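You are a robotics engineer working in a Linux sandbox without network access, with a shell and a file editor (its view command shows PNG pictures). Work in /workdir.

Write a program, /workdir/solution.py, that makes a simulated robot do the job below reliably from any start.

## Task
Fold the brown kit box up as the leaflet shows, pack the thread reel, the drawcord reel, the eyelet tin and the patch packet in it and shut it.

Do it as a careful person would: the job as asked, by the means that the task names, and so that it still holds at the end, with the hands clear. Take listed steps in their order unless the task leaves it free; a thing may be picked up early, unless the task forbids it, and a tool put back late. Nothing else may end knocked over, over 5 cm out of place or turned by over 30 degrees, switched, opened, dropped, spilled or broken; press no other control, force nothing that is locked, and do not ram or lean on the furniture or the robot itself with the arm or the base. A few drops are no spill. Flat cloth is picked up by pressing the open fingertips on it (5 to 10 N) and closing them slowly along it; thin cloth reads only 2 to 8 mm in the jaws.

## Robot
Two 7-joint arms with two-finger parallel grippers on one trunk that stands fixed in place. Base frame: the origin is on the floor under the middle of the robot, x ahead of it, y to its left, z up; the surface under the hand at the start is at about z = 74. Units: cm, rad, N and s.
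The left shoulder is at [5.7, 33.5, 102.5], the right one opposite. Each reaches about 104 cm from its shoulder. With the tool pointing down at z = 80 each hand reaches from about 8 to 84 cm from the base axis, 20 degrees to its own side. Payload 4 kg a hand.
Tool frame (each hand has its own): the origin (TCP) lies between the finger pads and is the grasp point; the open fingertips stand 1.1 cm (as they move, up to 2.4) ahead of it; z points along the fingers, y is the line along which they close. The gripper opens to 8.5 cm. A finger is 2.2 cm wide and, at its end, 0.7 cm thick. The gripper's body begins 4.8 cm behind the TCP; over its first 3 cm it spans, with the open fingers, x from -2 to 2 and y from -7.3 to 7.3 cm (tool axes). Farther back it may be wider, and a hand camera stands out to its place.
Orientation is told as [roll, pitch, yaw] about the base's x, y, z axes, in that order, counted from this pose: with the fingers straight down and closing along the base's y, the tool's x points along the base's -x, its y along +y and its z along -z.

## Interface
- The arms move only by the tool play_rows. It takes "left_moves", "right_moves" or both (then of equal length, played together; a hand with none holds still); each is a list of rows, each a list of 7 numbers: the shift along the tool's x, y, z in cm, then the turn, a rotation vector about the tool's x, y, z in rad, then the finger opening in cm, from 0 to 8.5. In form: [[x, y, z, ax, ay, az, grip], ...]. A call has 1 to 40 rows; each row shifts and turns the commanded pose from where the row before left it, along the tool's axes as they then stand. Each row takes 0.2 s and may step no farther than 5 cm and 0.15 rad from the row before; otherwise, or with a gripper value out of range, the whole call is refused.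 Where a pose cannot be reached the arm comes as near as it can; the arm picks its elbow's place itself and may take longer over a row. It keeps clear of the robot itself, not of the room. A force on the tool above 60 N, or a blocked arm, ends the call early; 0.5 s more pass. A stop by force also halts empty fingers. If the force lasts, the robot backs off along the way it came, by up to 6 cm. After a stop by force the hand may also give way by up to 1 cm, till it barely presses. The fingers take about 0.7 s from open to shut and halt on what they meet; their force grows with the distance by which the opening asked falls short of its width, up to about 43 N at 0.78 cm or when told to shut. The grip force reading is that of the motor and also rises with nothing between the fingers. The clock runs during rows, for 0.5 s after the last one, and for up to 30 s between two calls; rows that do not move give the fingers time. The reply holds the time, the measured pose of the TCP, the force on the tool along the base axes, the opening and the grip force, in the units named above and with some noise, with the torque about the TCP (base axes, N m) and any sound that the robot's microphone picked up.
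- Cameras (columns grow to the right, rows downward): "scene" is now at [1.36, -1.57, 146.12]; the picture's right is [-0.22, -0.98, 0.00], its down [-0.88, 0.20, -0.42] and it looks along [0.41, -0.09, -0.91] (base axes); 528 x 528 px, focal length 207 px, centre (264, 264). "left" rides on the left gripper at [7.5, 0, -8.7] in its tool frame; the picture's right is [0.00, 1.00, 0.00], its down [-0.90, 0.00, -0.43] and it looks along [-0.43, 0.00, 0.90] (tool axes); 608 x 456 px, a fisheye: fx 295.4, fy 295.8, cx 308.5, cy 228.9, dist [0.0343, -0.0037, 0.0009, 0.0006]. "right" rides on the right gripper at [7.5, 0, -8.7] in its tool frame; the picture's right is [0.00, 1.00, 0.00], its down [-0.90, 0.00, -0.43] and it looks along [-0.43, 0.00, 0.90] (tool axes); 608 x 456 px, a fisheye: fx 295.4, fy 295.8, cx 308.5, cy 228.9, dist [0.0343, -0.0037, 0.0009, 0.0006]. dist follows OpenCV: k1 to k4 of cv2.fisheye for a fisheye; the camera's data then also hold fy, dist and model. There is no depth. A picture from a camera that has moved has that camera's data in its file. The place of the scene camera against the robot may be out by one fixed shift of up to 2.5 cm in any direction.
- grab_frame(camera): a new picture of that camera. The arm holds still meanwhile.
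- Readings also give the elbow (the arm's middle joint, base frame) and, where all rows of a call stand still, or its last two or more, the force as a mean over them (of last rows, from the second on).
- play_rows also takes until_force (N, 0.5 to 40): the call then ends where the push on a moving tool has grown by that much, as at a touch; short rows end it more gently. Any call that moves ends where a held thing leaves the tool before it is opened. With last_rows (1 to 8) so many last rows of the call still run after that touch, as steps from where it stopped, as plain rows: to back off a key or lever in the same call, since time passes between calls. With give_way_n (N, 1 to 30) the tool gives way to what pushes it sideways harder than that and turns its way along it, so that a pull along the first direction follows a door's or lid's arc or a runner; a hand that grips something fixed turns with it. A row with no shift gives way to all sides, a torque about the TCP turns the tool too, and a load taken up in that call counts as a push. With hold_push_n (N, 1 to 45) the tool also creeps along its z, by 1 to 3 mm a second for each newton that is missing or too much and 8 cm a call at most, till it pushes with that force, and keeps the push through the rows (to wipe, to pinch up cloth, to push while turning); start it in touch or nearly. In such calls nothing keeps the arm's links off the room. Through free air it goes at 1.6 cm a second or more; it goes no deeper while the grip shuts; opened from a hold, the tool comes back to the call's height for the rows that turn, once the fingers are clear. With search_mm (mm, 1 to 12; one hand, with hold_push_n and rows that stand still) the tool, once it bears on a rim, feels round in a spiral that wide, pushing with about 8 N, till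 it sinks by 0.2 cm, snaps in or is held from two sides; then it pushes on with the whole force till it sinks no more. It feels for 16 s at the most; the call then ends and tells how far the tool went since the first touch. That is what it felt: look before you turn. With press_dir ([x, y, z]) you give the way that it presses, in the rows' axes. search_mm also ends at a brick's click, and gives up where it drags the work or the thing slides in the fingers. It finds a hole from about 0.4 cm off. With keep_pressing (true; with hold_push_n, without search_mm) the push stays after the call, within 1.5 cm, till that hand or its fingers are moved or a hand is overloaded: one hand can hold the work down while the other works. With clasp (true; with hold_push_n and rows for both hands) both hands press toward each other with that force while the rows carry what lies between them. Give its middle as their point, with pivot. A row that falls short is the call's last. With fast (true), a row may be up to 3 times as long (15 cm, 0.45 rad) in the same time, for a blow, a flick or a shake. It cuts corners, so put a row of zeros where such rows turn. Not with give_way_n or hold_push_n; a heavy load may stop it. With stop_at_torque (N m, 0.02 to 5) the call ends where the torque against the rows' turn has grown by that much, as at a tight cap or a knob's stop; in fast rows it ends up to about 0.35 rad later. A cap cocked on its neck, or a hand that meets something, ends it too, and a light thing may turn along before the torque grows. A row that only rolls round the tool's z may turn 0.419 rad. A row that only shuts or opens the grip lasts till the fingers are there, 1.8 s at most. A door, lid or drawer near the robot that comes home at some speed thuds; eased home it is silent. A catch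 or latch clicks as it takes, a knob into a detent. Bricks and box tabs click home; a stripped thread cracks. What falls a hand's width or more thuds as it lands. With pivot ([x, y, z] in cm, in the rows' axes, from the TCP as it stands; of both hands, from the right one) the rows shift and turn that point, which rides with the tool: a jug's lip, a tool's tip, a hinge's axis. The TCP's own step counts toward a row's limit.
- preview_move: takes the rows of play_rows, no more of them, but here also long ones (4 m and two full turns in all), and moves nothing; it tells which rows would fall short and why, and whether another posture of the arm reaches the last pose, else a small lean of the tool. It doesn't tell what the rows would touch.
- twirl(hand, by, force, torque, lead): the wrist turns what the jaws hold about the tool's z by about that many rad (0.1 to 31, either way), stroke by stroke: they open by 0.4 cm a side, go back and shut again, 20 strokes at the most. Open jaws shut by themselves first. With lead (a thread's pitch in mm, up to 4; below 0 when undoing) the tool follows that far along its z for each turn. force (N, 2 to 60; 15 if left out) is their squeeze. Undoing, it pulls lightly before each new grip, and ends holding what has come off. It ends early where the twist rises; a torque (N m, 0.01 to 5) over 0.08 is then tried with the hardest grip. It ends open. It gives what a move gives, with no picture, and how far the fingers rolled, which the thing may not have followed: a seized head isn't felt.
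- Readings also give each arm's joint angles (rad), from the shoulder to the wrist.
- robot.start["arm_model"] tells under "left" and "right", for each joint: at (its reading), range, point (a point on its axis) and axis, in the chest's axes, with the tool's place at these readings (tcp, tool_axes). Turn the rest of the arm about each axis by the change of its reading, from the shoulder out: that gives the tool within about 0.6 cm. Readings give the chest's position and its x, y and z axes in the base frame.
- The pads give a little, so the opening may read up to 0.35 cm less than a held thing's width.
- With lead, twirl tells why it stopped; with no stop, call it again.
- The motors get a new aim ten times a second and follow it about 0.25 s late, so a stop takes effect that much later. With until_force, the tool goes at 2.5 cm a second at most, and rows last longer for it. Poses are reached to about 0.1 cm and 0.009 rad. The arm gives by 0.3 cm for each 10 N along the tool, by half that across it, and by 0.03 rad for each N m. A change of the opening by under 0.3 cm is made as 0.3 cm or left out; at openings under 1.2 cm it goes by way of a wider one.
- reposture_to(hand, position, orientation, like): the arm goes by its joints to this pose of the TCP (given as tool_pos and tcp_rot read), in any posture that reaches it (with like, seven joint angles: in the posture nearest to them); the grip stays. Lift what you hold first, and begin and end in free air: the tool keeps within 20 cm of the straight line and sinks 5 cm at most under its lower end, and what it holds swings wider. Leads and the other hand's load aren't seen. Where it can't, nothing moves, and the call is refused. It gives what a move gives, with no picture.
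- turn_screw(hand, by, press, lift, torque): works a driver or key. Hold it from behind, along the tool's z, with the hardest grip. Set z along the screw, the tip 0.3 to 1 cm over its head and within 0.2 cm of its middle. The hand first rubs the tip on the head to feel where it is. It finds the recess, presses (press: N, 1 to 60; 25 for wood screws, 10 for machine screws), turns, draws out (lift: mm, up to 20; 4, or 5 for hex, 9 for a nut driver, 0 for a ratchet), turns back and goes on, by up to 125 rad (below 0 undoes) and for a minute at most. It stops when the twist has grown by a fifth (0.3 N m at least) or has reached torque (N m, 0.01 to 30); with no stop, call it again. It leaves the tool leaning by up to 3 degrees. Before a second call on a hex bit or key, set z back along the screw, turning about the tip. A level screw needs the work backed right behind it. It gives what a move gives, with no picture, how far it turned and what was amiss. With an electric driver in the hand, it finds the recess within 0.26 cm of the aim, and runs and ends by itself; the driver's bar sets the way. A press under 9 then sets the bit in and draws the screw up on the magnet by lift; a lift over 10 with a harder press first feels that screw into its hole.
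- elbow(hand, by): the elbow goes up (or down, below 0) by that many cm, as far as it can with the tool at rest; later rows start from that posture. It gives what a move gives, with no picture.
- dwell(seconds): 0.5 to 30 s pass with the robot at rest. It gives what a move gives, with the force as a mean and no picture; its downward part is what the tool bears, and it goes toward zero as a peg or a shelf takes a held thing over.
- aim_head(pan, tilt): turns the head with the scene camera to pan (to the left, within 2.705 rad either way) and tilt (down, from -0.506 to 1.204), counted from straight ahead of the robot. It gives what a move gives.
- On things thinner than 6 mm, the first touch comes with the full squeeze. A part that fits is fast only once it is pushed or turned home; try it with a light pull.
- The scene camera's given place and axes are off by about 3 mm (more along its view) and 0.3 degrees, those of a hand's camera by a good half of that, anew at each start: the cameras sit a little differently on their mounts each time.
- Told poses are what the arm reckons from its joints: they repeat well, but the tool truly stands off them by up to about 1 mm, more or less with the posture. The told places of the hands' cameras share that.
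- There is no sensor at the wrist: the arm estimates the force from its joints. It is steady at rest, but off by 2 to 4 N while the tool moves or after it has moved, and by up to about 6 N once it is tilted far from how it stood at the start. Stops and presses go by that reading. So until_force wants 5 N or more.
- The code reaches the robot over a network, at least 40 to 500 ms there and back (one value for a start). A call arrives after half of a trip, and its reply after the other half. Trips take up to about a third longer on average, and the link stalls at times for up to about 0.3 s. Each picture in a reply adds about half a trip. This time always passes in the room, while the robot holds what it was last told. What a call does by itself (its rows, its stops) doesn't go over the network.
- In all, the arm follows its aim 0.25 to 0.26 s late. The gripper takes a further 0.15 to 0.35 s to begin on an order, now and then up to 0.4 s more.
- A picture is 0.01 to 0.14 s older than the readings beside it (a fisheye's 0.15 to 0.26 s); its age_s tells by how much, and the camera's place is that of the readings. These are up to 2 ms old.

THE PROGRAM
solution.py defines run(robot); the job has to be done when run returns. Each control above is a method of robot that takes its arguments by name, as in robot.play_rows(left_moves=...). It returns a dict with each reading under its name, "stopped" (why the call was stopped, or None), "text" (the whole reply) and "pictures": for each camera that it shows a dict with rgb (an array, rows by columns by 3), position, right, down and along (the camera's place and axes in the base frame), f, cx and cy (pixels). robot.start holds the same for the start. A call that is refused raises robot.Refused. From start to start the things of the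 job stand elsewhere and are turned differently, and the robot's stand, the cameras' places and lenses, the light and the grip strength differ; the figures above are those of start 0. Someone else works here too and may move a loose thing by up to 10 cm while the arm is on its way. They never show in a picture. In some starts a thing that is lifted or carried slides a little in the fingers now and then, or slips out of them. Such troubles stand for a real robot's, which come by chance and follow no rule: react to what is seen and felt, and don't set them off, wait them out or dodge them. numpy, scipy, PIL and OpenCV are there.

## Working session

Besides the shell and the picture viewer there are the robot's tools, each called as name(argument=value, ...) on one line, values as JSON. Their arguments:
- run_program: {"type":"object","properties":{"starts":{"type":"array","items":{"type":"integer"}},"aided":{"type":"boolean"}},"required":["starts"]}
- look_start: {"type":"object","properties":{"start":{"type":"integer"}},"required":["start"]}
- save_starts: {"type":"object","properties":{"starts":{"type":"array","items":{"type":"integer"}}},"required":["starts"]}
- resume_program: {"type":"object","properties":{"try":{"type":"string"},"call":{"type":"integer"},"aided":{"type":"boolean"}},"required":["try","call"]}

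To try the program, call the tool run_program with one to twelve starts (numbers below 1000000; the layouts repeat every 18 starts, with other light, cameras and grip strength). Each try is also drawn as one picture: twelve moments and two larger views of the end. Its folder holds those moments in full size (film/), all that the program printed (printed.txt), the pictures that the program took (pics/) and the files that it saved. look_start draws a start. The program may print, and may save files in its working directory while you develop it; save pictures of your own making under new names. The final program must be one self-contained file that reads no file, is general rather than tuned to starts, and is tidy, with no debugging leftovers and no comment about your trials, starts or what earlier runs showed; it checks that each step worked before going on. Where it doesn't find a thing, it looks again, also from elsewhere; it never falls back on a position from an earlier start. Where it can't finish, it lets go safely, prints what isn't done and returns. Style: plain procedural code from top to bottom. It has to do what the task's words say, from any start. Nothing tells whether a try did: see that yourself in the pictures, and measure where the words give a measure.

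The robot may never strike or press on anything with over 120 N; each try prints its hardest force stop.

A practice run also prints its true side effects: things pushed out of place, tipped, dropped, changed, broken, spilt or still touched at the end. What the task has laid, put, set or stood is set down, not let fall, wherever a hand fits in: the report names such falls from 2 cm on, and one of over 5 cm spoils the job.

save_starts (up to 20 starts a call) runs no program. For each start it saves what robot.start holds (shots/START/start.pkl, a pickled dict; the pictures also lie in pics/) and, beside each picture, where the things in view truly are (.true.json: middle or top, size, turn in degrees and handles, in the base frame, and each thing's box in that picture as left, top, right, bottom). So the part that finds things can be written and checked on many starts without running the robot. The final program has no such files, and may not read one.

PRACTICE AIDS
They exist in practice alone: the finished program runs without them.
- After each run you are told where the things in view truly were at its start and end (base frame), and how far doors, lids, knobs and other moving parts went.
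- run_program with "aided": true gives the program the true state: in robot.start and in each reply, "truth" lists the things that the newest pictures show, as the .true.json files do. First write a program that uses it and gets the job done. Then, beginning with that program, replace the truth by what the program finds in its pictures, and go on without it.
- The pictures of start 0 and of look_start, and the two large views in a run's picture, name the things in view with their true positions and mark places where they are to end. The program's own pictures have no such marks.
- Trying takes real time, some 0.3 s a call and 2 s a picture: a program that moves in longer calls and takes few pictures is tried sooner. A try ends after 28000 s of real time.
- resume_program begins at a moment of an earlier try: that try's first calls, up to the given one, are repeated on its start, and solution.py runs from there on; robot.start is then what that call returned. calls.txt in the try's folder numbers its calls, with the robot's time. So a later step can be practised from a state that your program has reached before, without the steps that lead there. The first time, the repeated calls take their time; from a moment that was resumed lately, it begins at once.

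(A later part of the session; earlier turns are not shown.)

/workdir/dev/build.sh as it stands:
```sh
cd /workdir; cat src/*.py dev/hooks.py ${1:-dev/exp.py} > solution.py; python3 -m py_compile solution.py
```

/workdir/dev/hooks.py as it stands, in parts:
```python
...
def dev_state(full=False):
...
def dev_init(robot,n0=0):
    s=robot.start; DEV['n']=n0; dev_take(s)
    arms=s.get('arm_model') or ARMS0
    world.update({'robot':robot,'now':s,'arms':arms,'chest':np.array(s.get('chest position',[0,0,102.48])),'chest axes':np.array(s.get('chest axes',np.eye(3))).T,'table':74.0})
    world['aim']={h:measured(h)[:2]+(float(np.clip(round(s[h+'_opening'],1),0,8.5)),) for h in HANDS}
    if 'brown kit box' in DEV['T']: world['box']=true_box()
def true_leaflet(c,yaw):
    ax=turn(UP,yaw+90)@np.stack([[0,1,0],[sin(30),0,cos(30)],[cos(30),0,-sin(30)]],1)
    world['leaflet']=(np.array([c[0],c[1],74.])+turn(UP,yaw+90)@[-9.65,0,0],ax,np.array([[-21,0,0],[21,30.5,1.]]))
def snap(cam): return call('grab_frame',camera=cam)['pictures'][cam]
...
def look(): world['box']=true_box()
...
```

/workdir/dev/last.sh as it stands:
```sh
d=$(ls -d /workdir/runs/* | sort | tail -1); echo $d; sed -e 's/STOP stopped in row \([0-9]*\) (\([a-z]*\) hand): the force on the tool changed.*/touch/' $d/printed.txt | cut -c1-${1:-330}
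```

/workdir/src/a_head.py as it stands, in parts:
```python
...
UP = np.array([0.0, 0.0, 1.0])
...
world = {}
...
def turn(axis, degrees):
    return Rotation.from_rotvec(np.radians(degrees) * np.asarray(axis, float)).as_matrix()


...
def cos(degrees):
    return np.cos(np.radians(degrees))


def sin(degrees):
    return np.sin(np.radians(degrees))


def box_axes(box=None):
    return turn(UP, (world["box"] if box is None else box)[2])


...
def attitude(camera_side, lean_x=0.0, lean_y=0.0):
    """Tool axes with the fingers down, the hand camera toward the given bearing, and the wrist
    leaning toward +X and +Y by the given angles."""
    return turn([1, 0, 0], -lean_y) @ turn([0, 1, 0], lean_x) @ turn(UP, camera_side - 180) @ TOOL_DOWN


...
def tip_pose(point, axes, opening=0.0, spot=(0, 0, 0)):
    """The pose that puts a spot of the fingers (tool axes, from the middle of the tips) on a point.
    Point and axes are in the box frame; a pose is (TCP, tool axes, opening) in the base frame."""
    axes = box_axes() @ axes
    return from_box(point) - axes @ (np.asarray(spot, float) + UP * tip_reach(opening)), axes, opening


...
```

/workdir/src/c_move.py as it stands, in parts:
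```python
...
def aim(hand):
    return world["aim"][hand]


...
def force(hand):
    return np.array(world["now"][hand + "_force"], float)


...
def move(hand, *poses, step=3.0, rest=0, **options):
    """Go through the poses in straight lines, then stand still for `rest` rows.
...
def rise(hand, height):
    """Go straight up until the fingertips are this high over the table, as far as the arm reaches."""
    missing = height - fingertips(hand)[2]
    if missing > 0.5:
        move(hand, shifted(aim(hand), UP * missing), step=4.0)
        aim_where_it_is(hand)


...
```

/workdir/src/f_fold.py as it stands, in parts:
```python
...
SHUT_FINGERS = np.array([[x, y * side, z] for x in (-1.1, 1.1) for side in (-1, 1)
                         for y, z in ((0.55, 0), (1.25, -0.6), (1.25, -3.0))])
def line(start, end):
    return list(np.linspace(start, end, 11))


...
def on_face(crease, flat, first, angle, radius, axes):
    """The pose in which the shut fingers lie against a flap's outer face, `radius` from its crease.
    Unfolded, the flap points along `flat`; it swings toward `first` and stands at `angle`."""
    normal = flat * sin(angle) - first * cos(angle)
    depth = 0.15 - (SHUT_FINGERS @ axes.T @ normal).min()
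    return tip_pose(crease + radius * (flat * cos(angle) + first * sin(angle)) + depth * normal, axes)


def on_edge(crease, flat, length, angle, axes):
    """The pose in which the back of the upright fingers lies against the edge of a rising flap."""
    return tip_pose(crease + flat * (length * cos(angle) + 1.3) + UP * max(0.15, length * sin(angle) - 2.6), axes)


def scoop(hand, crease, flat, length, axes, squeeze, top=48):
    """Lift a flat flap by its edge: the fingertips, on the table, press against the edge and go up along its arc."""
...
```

View /workdir/runs/017_start2/film.png

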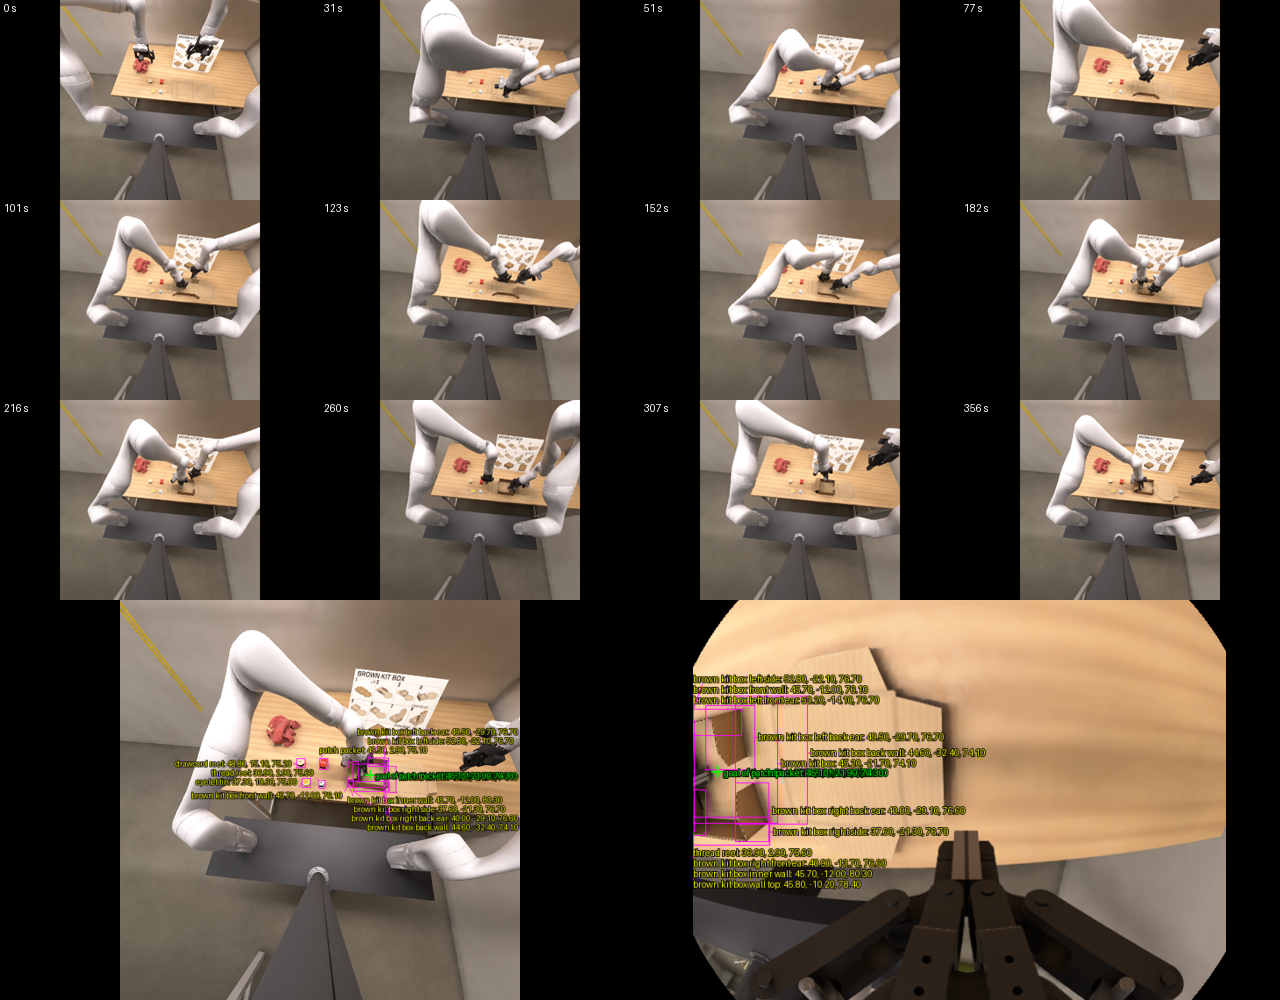

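```bash
cd /workdir
cat > dev/exp.py <<'EOF'
def rim():
    world['card']=line([-7.8,-8,5.1],[-7.8,8,5.1])+line([7.8,-8,5.1],[7.8,8,5.1])+line([-7.8,7.4,5.7],[7.8,7.4,5.7])+line([-7.8,-7.4,5.7],[7.8,-7.4,5.7])
def run(robot):
    dev_init(robot,80)
    true_leaflet([77,-20],-98); rim()
    hand, crease = "left", np.array([0, 8.15, 0.15])
    axes=attitude(0) if (box_axes().T@aim(hand)[1])[0,0]>0 else attitude(180)
    def rolled(angle, axes):
        hinge = crease + 5.1 * UP + 0.7 * (UP * cos(angle / 2) - Y * sin(angle / 2))
        return on_face(hinge, UP, -Y, angle, 3.3, turn(X, -np.interp(angle, [0, 60, 120, 175], [0, 20, 20, 0])) @ axes)
    scoop(hand, crease + 5.2 * Y, Y, 5.35, axes, 1.2, 48)
    move(hand, *[on_edge(crease, Y, 10.55, b, axes) for b in range(0,91,10)], step=1.5, rest=2)
    for a in range(15, 166, 30):
        move(hand, rolled(a, axes), rolled(a+15, axes), step=1.0, rest=2)
    lean=turn(X,8)@axes
    for y in (6.4,6.8,7.2,7.6,8.0,8.4,8.8,9.2):
        move(hand, tip_pose([0,y,1.6],lean), step=0.5, rest=4)
        if np.linalg.norm(force(hand))>32: break
    move(hand, tip_pose([0,5.0,1.8],axes), step=0.5, rest=3)
    rise(hand,10)
    snap('left'); print(dev_state(True))
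EOF
sh dev/build.sh
```

```text
(no output)
```

resume_program(try="017_start2", call=80, aided=true)

```text
start 2: the program ran to its end; ended at 295 s after 25 calls; force stops 0; side effects: kit box is still touched; picture: runs/018_start2/film.png
truly, at the start (base frame, cm): brown kit box middle [44.1, -22.2, 74.1], turned 178.0 degrees; thread reel middle [36.9, 2.9, 75.6], turned 80.0 degrees; brown kit box inside top [44.1, -22.3, 74.3], turned 178.0 degrees; drawcord reel middle [48.8, 15.1, 75.2], turned 59.0 degrees; eyelet tin middle [37.3, 10.6, 75.0], turned -76.0 degrees; patch packet middle [49.5, 2.9, 75.1], turned -96.0 degrees; red long-sleeved top middle [69.1, 29.3, 76.4], its own corners (two of the hem, then the upper outer ends) [[70.4, 38.9, 74.5], [77.9, 20.7, 74.3], [71.6, 25.0, 74.8], [63.6, 28.7, 74.3]], the middle of its top edge [75.7, 31.7, 74.1], 20% lying open; brown kit box left side middle [54.3, -22.4, 74.1], turned to -0.0 degrees (shut 90.0, open 0.0); brown kit box left front ear middle [54.6, -11.7, 74.1], turned to -0.0 degrees (shut 90.0, open 0.0); brown kit box front wall middle [44.4, -11.4, 74.1], turned to -0.0 degrees (shut 90.0, open 0.0); brown kit box inner wall middle [44.6, -5.7, 74.1], turned to 0.0 degrees (shut 90.0, open 0.0); brown kit box wall top middle [44.5, -8.6, 74.1], turned to -0.0 degrees (shut 90.0, open 0.0); brown kit box left back ear middle [54.0, -33.1, 74.1], turned to 0.0 degrees (shut 90.0, open 0.0); brown kit box back wall middle [43.8, -32.9, 74.1], turned to -0.0 degrees (shut 90.0, open 0.0); brown kit box right side middle [33.9, -21.9, 74.1], turned to -0.0 degrees (shut 90.0, open 0.0); brown kit box right front ear middle [34.2, -11.2, 74.1], turned to -0.0 degrees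 (shut 90.0, open 0.0)
truly, at the end (base frame, cm): brown kit box middle [44.8, -21.4, 74.1], turned 179.0 degrees; thread reel middle [36.9, 2.9, 75.6], turned 80.0 degrees; brown kit box inside top [44.8, -21.6, 74.3], turned 179.0 degrees; drawcord reel middle [48.8, 15.1, 75.2], turned 59.0 degrees; eyelet tin middle [37.3, 10.6, 75.0], turned -76.0 degrees; patch packet middle [49.5, 2.9, 75.1], turned -96.0 degrees; brown kit box right back ear middle [39.9, -29.0, 76.6], turned to 92.9 degrees (shut 90.0, open 0.0); brown kit box left back ear middle [49.3, -29.3, 76.6], turned to 91.7 degrees (shut 90.0, open 0.0); brown kit box back wall middle [44.5, -32.2, 74.2], turned to 0.3 degrees (shut 90.0, open 0.0); brown kit box right side middle [37.2, -21.2, 76.7], turned to 91.7 degrees (shut 90.0, open 0.0); brown kit box left side middle [52.4, -21.6, 76.7], turned to 91.0 degrees (shut 90.0, open 0.0); brown kit box inner wall middle [45.0, -12.5, 79.7], turned to 77.0 degrees (shut 90.0, open 0.0); brown kit box wall top middle [45.1, -10.1, 78.5], turned to 31.5 degrees (shut 90.0, open 0.0); brown kit box left front ear middle [49.7, -13.7, 76.6], turned to 89.2 degrees (shut 90.0, open 0.0); brown kit box right front ear middle [40.3, -13.5, 76.6], turned to 89.6 degrees (shut 90.0, open 0.0); brown kit box front wall middle [45.0, -11.7, 76.2], turned to 52.3 degrees (shut 90.0, open 0.0)
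truly, parts that move: brown kit box left side turns from 90 (shut) to 0 (open) degrees: -0 at the start, -0 to 154.9 on the way, 91 at the end; brown kit box left front ear turns from 90 (shut) to 0 (open) degrees: -0 at the start, -58.5 to 163 on the way, 89.2 at the end; brown kit box front wall turns from 90 (shut) to 0 (open) degrees: -0 at the start, -0 to 90.7 on the way, 52.3 at the end; brown kit box inner wall turns from 90 (shut) to 0 (open) degrees: 0 at the start, 0 to 137 on the way, 77 at the end; brown kit box wall top turns from 90 (shut) to 0 (open) degrees: -0 at the start, -0.4 to 57.9 on the way, 31.5 at the end; brown kit box left back ear turns from 90 (shut) to 0 (open) degrees: 0 at the start, -58.5 to 158 on the way, 91.7 at the end; brown kit box back wall turns from 90 (shut) to 0 (open) degrees: -0 at the start, -0 to 0.4 on the way, 0.3 at the end; brown kit box right side turns from 90 (shut) to 0 (open) degrees: -0 at the start, -0 to 156.1 on the way, 91.7 at the end
#81 scoop:422 l[-0.05 19.97  0.6 ] F[-0. -1.  0.] w0.0 Rs=92 Ls=91 Rfe=96 Lfe=95 Rbe=93 Lbe=92 box=[ 44.6 -22.5  74.1  -3.    0. ]
#82 scoop:423 l[-0.1  20.08 -0.03] F[ 0. -1.  1.] w0.0 touch
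#83 scoop:425 l[ 0.06 19.29 -0.04] F[-3. 17.  8.] w0.0
#84 scoop:427 l[ 0.11 19.1   0.96] F[-2. 14.  1.] w0.0 WT=6 IW=6
#85 scoop:427 l[ 0.15 18.47  2.48] F[-1. 15.  5.] w0.0 WT=14 IW=16
#86 scoop:427 l[ 0.17 17.33  3.82] F[-3. 12. 12.] w0.0 WT=11 IW=41 box=[ 44.7 -22.7  74.1  -3.    0. ]
#87 scoop:428 l[ 0.08 20.22  3.9 ] F[-1. -3.  1.] w0.0 WT=-0 IW=16
#88  l[0.12 9.41 8.14] F[-2. -1.  3.] w0.0 FW=57 WT=14 IW=57
#89  l[0.12 6.88 9.2 ] F[-1.  1.  2.] w0.0 FW=78 WT=8 IW=43
#90  l[0.14 4.98 7.79] F[-1. -1.  4.] w0.0 FW=86 WT=11 IW=55
#91  l[0.14 4.25 6.26] F[-0. -2.  6.] w0.0 FW=88 WT=13 IW=76
#92  l[0.12 4.21 4.74] F[-1. -1.  6.] w0.0 FW=91 IW=101
#93  l[0.14 4.55 3.34] F[ 2. -5.  6.] w0.0 Rfe=92 Lfe=91 FW=86 WT=11 IW=124
#94  l[0.13 5.07 2.43] F[  3. -11.   7.] w0.0 FW=91 WT=14 IW=137
#95  l[0.11 5.55 2.03] F[ 3. -9.  7.] w0.0 Rfe=90 Lfe=90 WT=24 IW=136
#96  l[0.1  5.77 1.87] F[  3. -17.   5.] w0.0 WT=33 IW=132
#97  l[0.09 6.1  1.85] F[  3. -15.   5.] w0.0 WT=40 IW=130 box=[ 44.8 -22.4  74.1  -2.    0. ]
#98  l[0.03 6.44 1.82] F[  2. -19.   2.] w0.0 WT=48 IW=126 box=[ 44.8 -22.2  74.1  -2.    0. ]
#99  l[-0.01  6.77  1.81] F[  4. -19.   0.] w0.0 WT=54 IW=124 box=[ 44.8 -22.   74.1  -2.    0. ]
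#100  l[-0.02  6.92  1.82] F[  4. -22.  -0.] w0.0 WT=57 IW=122
#101  l[-0.1   7.13  1.87] F[  4. -26.   0.] w0.0 box=[ 44.8 -21.6  74.1  -2.    0. ]
#102  l[-0.16  7.34  1.9 ] F[  4. -29.  -2.] w0.0 WT=58 IW=122 box=[ 44.8 -21.4  74.1  -1.    0. ]
#103  l[0.09 4.93 1.76] F[ 0. -1.  3.] w0.0 Lfe=90 FW=86 WT=41 IW=101
#104 rise:291 l[ 0.12  4.98 10.05] F[-0. -2.  0.] w0.0 FW=52 WT=32 IW=77
#105 snap:592 grab_frame [taken: ]
 Rs=92 Ls=91 Rfe=90 Lfe=89 Rbe=93 Lbe=92 FW=52 WT=32 IW=77 BW=0 box=[ 44.8 -21.4  74.1  -1.    0. ]
```

```bash
cd /workdir; sh dev/last.sh 170
```

```text
/workdir/runs/018_start2
#81 scoop:422 l[-0.05 19.97  0.6 ] F[-0. -1.  0.] w0.0 Rs=92 Ls=91 Rfe=96 Lfe=95 Rbe=93 Lbe=92 box=[ 44.6 -22.5  74.1  -3.    0. ]
#82 scoop:423 l[-0.1  20.08 -0.03] F[ 0. -1.  1.] w0.0 touch
#83 scoop:425 l[ 0.06 19.29 -0.04] F[-3. 17.  8.] w0.0
#84 scoop:427 l[ 0.11 19.1   0.96] F[-2. 14.  1.] w0.0 WT=6 IW=6
#85 scoop:427 l[ 0.15 18.47  2.48] F[-1. 15.  5.] w0.0 WT=14 IW=16
#86 scoop:427 l[ 0.17 17.33  3.82] F[-3. 12. 12.] w0.0 WT=11 IW=41 box=[ 44.7 -22.7  74.1  -3.    0. ]
#87 scoop:428 l[ 0.08 20.22  3.9 ] F[-1. -3.  1.] w0.0 WT=-0 IW=16
#88  l[0.12 9.41 8.14] F[-2. -1.  3.] w0.0 FW=57 WT=14 IW=57
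#89  l[0.12 6.88 9.2 ] F[-1.  1.  2.] w0.0 FW=78 WT=8 IW=43
#90  l[0.14 4.98 7.79] F[-1. -1.  4.] w0.0 FW=86 WT=11 IW=55
#91  l[0.14 4.25 6.26] F[-0. -2.  6.] w0.0 FW=88 WT=13 IW=76
#92  l[0.12 4.21 4.74] F[-1. -1.  6.] w0.0 FW=91 IW=101
#93  l[0.14 4.55 3.34] F[ 2. -5.  6.] w0.0 Rfe=92 Lfe=91 FW=86 WT=11 IW=124
#94  l[0.13 5.07 2.43] F[  3. -11.   7.] w0.0 FW=91 WT=14 IW=137
#95  l[0.11 5.55 2.03] F[ 3. -9.  7.] w0.0 Rfe=90 Lfe=90 WT=24 IW=136
#96  l[0.1  5.77 1.87] F[  3. -17.   5.] w0.0 WT=33 IW=132
#97  l[0.09 6.1  1.85] F[  3. -15.   5.] w0.0 WT=40 IW=130 box=[ 44.8 -22.4  74.1  -2.    0. ]
#98  l[0.03 6.44 1.82] F[  2. -19.   2.] w0.0 WT=48 IW=126 box=[ 44.8 -22.2  74.1  -2.    0. ]
#99  l[-0.01  6.77  1.81] F[  4. -19.   0.] w0.0 WT=54 IW=124 box=[ 44.8 -22.   74.1  -2.    0. ]
#100  l[-0.02  6.92  1.82] F[  4. -22.  -0.] w0.0 WT=57 IW=122
#101  l[-0.1   7.13  1.87] F[  4. -26.   0.] w0.0 box=[ 44.8 -21.6  74.1  -2.    0. ]
#102  l[-0.16  7.34  1.9 ] F[  4. -29.  -2.] w0.0 WT=58 IW=122 box=[ 44.8 -21.4  74.1  -1.    0. ]
#103  l[0.09 4.93 1.76] F[ 0. -1.  3.] w0.0 Lfe=90 FW=86 WT=41 IW=101
#104 rise:291 l[ 0.12  4.98 10.05] F[-0. -2.  0.] w0.0 FW=52 WT=32 IW=77
#105 snap:592 grab_frame [taken: ]
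 Rs=92 Ls=91 Rfe=90 Lfe=89 Rbe=93 Lbe=92 FW=52 WT=32 IW=77 BW=0 box=[ 44.8 -21.4  74.1  -1.    0. ]
```

```bash
cd /workdir
cat > dev/exp.py <<'EOF'
def rim():
    world['card']=line([-7.8,-8,5.1],[-7.8,8,5.1])+line([7.8,-8,5.1],[7.8,8,5.1])+line([-7.8,7.4,5.7],[7.8,7.4,5.7])+line([-7.8,-7.4,5.7],[7.8,-7.4,5.7])
def run(robot):
    dev_init(robot,80)
    true_leaflet([77,-20],-98); rim()
    hand, crease = "left", np.array([0, 8.15, 0.15])
    axes=attitude(0) if (box_axes().T@aim(hand)[1])[0,0]>0 else attitude(180)
    s=-np.sign(axes[1,1])
    def rolled(angle):
        hinge = crease + 5.1 * UP + 0.7 * (UP * cos(angle / 2) - Y * sin(angle / 2))
        ax=turn(X, -np.interp(angle, [0, 60, 120, 175], [0, 12, 12, 0])) @ axes
        opening=float(np.interp(angle,[15,60],[0,6]))
        shape=SHUT_FINGERS*[1,1,1]; shape[:,1]=s*np.maximum(0,s*shape[:,1])
        normal = UP * sin(angle) + Y * cos(angle)
        depth = 0.15 - (shape @ ax.T @ normal).min()
        return tip_pose(hinge + 3.3 * (UP * cos(angle) - Y * sin(angle)) + depth * normal, ax, opening, (0,s*opening/2,0))
    scoop(hand, crease + 5.2 * Y, Y, 5.35, axes, 1.2, 48)
    move(hand, *[on_edge(crease, Y, 10.55, b, axes) for b in range(0,91,10)], step=1.5, rest=2)
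    for a in range(15, 166, 30):
        move(hand, rolled(a), rolled(a+15), step=0.6, rest=2)
    look()
    move(hand, *[tip_pose([0,7.6+w/2,2.0],axes,w) for w in (6,5,4,3,2,1.2)], step=0.3, rest=3)
    move(hand, tip_pose([0,7.8,2.0],axes,0.0), rest=5)
    for z in (1.6,1.2,0.8,0.4,0.0):
        move(hand, tip_pose([0,7.8,z],axes,0.0), step=0.2, rest=3)
        print(world['now']['left_grasp_force'])
        if np.linalg.norm(force(hand))>40: break
    move(hand, tip_pose([0,7.8,1.0],axes,2.0), rest=4)
    move(hand, tip_pose([0,7.8,1.0],axes,4.0), rest=4)
    rise(hand,10)
    snap('left'); print(dev_state(True))
EOF
sh dev/build.sh
```

```text
(no output)
```

resume_program(try="017_start2", call=80, aided=true)

```text
start 2: the program ran to its end; ended at 300 s after 25 calls; force stops 0; side effects: kit box is still touched; picture: runs/019_start2/film.png
truly, at the start (base frame, cm): brown kit box middle [44.1, -22.2, 74.1], turned 178.0 degrees; thread reel middle [36.9, 2.9, 75.6], turned 80.0 degrees; brown kit box inside top [44.1, -22.3, 74.3], turned 178.0 degrees; drawcord reel middle [48.8, 15.1, 75.2], turned 59.0 degrees; eyelet tin middle [37.3, 10.6, 75.0], turned -76.0 degrees; patch packet middle [49.5, 2.9, 75.1], turned -96.0 degrees; red long-sleeved top middle [69.1, 29.3, 76.4], its own corners (two of the hem, then the upper outer ends) [[70.4, 38.9, 74.5], [77.9, 20.7, 74.3], [71.6, 25.0, 74.8], [63.6, 28.7, 74.3]], the middle of its top edge [75.7, 31.7, 74.1], 20% lying open; brown kit box left side middle [54.3, -22.4, 74.1], turned to -0.0 degrees (shut 90.0, open 0.0); brown kit box left front ear middle [54.6, -11.7, 74.1], turned to -0.0 degrees (shut 90.0, open 0.0); brown kit box front wall middle [44.4, -11.4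, 74.1], turned to -0.0 degrees (shut 90.0, open 0.0); brown kit box inner wall middle [44.6, -5.7, 74.1], turned to 0.0 degrees (shut 90.0, open 0.0); brown kit box wall top middle [44.5, -8.6, 74.1], turned to -0.0 degrees (shut 90.0, open 0.0); brown kit box left back ear middle [54.0, -33.1, 74.1], turned to 0.0 degrees (shut 90.0, open 0.0); brown kit box back wall middle [43.8, -32.9, 74.1], turned to -0.0 degrees (shut 90.0, open 0.0); brown kit box right side middle [33.9, -21.9, 74.1], turned to -0.0 degrees (shut 90.0, open 0.0); brown kit box right front ear middle [34.2, -11.2, 74.1], turned to -0.0 degrees (shut 90.0, open 0.0)
truly, at the end (base frame, cm): brown kit box middle [44.9, -22.2, 74.1], turned 177.0 degrees; thread reel middle [36.9, 2.9, 75.6], turned 80.0 degrees; brown kit box inside top [44.9, -22.3, 74.3], turned 177.0 degrees; drawcord reel middle [48.8, 15.1, 75.2], turned 59.0 degrees; eyelet tin middle [37.3, 10.6, 75.0], turned -76.0 degrees; patch packet middle [49.5, 2.9, 75.1], turned -96.0 degrees; brown kit box right back ear middle [39.9, -29.6, 76.6], turned to 92.9 degrees (shut 90.0, open 0.0); brown kit box left back ear middle [49.3, -30.1, 76.6], turned to 91.6 degrees (shut 90.0, open 0.0); brown kit box inner wall middle [45.3, -13.2, 79.6], turned to 76.5 degrees (shut 90.0, open 0.0); brown kit box back wall middle [44.5, -32.9, 74.2], turned to 0.0 degrees (shut 90.0, open 0.0); brown kit box right side middle [37.4, -21.8, 76.7], turned to 91.7 degrees (shut 90.0, open 0.0); brown kit box left side middle [52.5, -22.5, 76.7], turned to 91.0 degrees (shut 90.0, open 0.0); brown kit box wall top middle [45.4, -10.9, 78.5], turned to 33.4 degrees (shut 90.0, open 0.0); brown kit box front wall middle [45.4, -12.4, 76.2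], turned to 52.2 degrees (shut 90.0, open 0.0); brown kit box left front ear middle [50.0, -14.5, 76.6], turned to 89.1 degrees (shut 90.0, open 0.0); brown kit box lid middle [44.0, -43.1, 74.2], turned to -0.0 degrees (shut 90.0, open 0.0)
truly, parts that move: brown kit box left side turns from 90 (shut) to 0 (open) degrees: -0 at the start, -0 to 91.2 on the way, 91 at the end; brown kit box left front ear turns from 90 (shut) to 0 (open) degrees: -0 at the start, -0 to 94.6 on the way, 89.1 at the end; brown kit box front wall turns from 90 (shut) to 0 (open) degrees: -0 at the start, -0 to 90.7 on the way, 52.2 at the end; brown kit box inner wall turns from 90 (shut) to 0 (open) degrees: 0 at the start, 0 to 137.9 on the way, 76.5 at the end; brown kit box wall top turns from 90 (shut) to 0 (open) degrees: -0 at the start, -0.4 to 59.9 on the way, 33.4 at the end; brown kit box left back ear turns from 90 (shut) to 0 (open) degrees: 0 at the start, 0 to 91.7 on the way, 91.6 at the end; brown kit box back wall turns from 90 (shut) to 0 (open) degrees: -0 at the start, -0 to -0 on the way, 0 at the end; brown kit box right side turns from 90 (shut) to 0 (open) degrees: -0 at the start, -0 to 91.9 on the way, 91.7 at the end
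#81 scoop:422 l[-0.08 19.97  0.66] F[ 0. -1. -0.] w0.0 Rs=92 Ls=91 Rfe=96 Lfe=95 Rbe=93 Lbe=92 box=[ 44.6 -22.5  74.1  -3.    0. ]
#82 scoop:423 l[-0.12 20.09 -0.03] F[ 1. -3.  3.] w0.0 touch
#83 scoop:425 l[ 0.13 19.29 -0.04] F[-1. 18. 10.] w0.0
#84 scoop:427 l[ 0.2  19.06  1.02] F[-3. 16.  2.] w0.0 WT=6 IW=6
#85 scoop:427 l[ 0.19 18.55  2.36] F[ 0. 16.  5.] w0.0 WT=14 IW=15
#86 scoop:427 l[ 0.19 17.37  3.78] F[-3. 11. 12.] w0.0 WT=10 IW=41 box=[ 44.7 -22.7  74.1  -3.    0. ]
#87 scoop:428 l[ 0.19 20.15  3.99] F[-2. -2.  2.] w0.0 WT=-0 IW=16
#88  l[0.16 9.45 8.22] F[-1.  1.  2.] w0.0 FW=58 WT=14 IW=54
#89  l[0.11 7.94 9.15] F[-0.  0.  2.] w1.9 FW=80 WT=8 IW=40
#90  l[0.2  8.01 7.32] F[ 2. -1.  3.] w6.0 FW=91 WT=10 IW=47
#91  l[0.16 7.24 5.42] F[ 0. -1.  6.] w6.1 WT=14 IW=73
#92  l[0.08 7.41 3.57] F[-0. -2.  6.] w6.1 WT=13 IW=103
#93  l[0.12 8.41 2.62] F[ 0. -3.  4.] w6.1 Rfe=90 Lfe=90 FW=87 WT=11 IW=128
#94  l[0.02 9.48 2.24] F[  2. -12.   3.] w6.2 Lfe=90 FW=91 WT=19 IW=138 box=[ 44.8 -22.5  74.1  -3.    0. ]
#95  l[-0.12  7.99  2.05] F[-1. -2.  4.] w1.4 WT=42 IW=128 box=[ 44.9 -22.1  74.1  -3.    0. ]
#96  l[-0.1   8.16  1.98] F[-3.  5.  6.] w0.9 WT=54 IW=124
#97  l[-0.08  8.16  1.96] F[-5.  7. 11.] w0.9 WT=58 IW=122
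32.3
#98  l[-0.07  8.15  1.95] F[-6.  9. 17.] w0.9
31.9
#99  l[-0.06  8.13  1.95] F[-8. 11. 24.] w0.9 WT=59 IW=121
31.5
#100  l[-0.05  8.13  1.94] F[-8. 11. 29.] w0.9
31.5
#101  l[-0.04  8.12  1.93] F[-10.  13.  34.] w0.9 WT=60 IW=120
32.3
#102  l[0.12 7.7  1.04] F[ 0. -3.  2.] w2.0 FW=90 WT=48 IW=117
#103  l[0.13 7.71 1.04] F[ 1. -3.  1.] w4.0 Lfe=90 FW=88 WT=45 IW=108
#104 rise:291 l[0.15 7.78 9.99] F[ 0. -0.  1.] w4.0 FW=52 WT=33 IW=76
#105 snap:592 grab_frame [taken: ]
 Rs=92 Ls=91 Rfe=90 Lfe=89 Rbe=93 Lbe=92 FW=52 WT=33 IW=76 BW=0 box=[ 44.9 -22.2  74.1  -3.    0. ]
```

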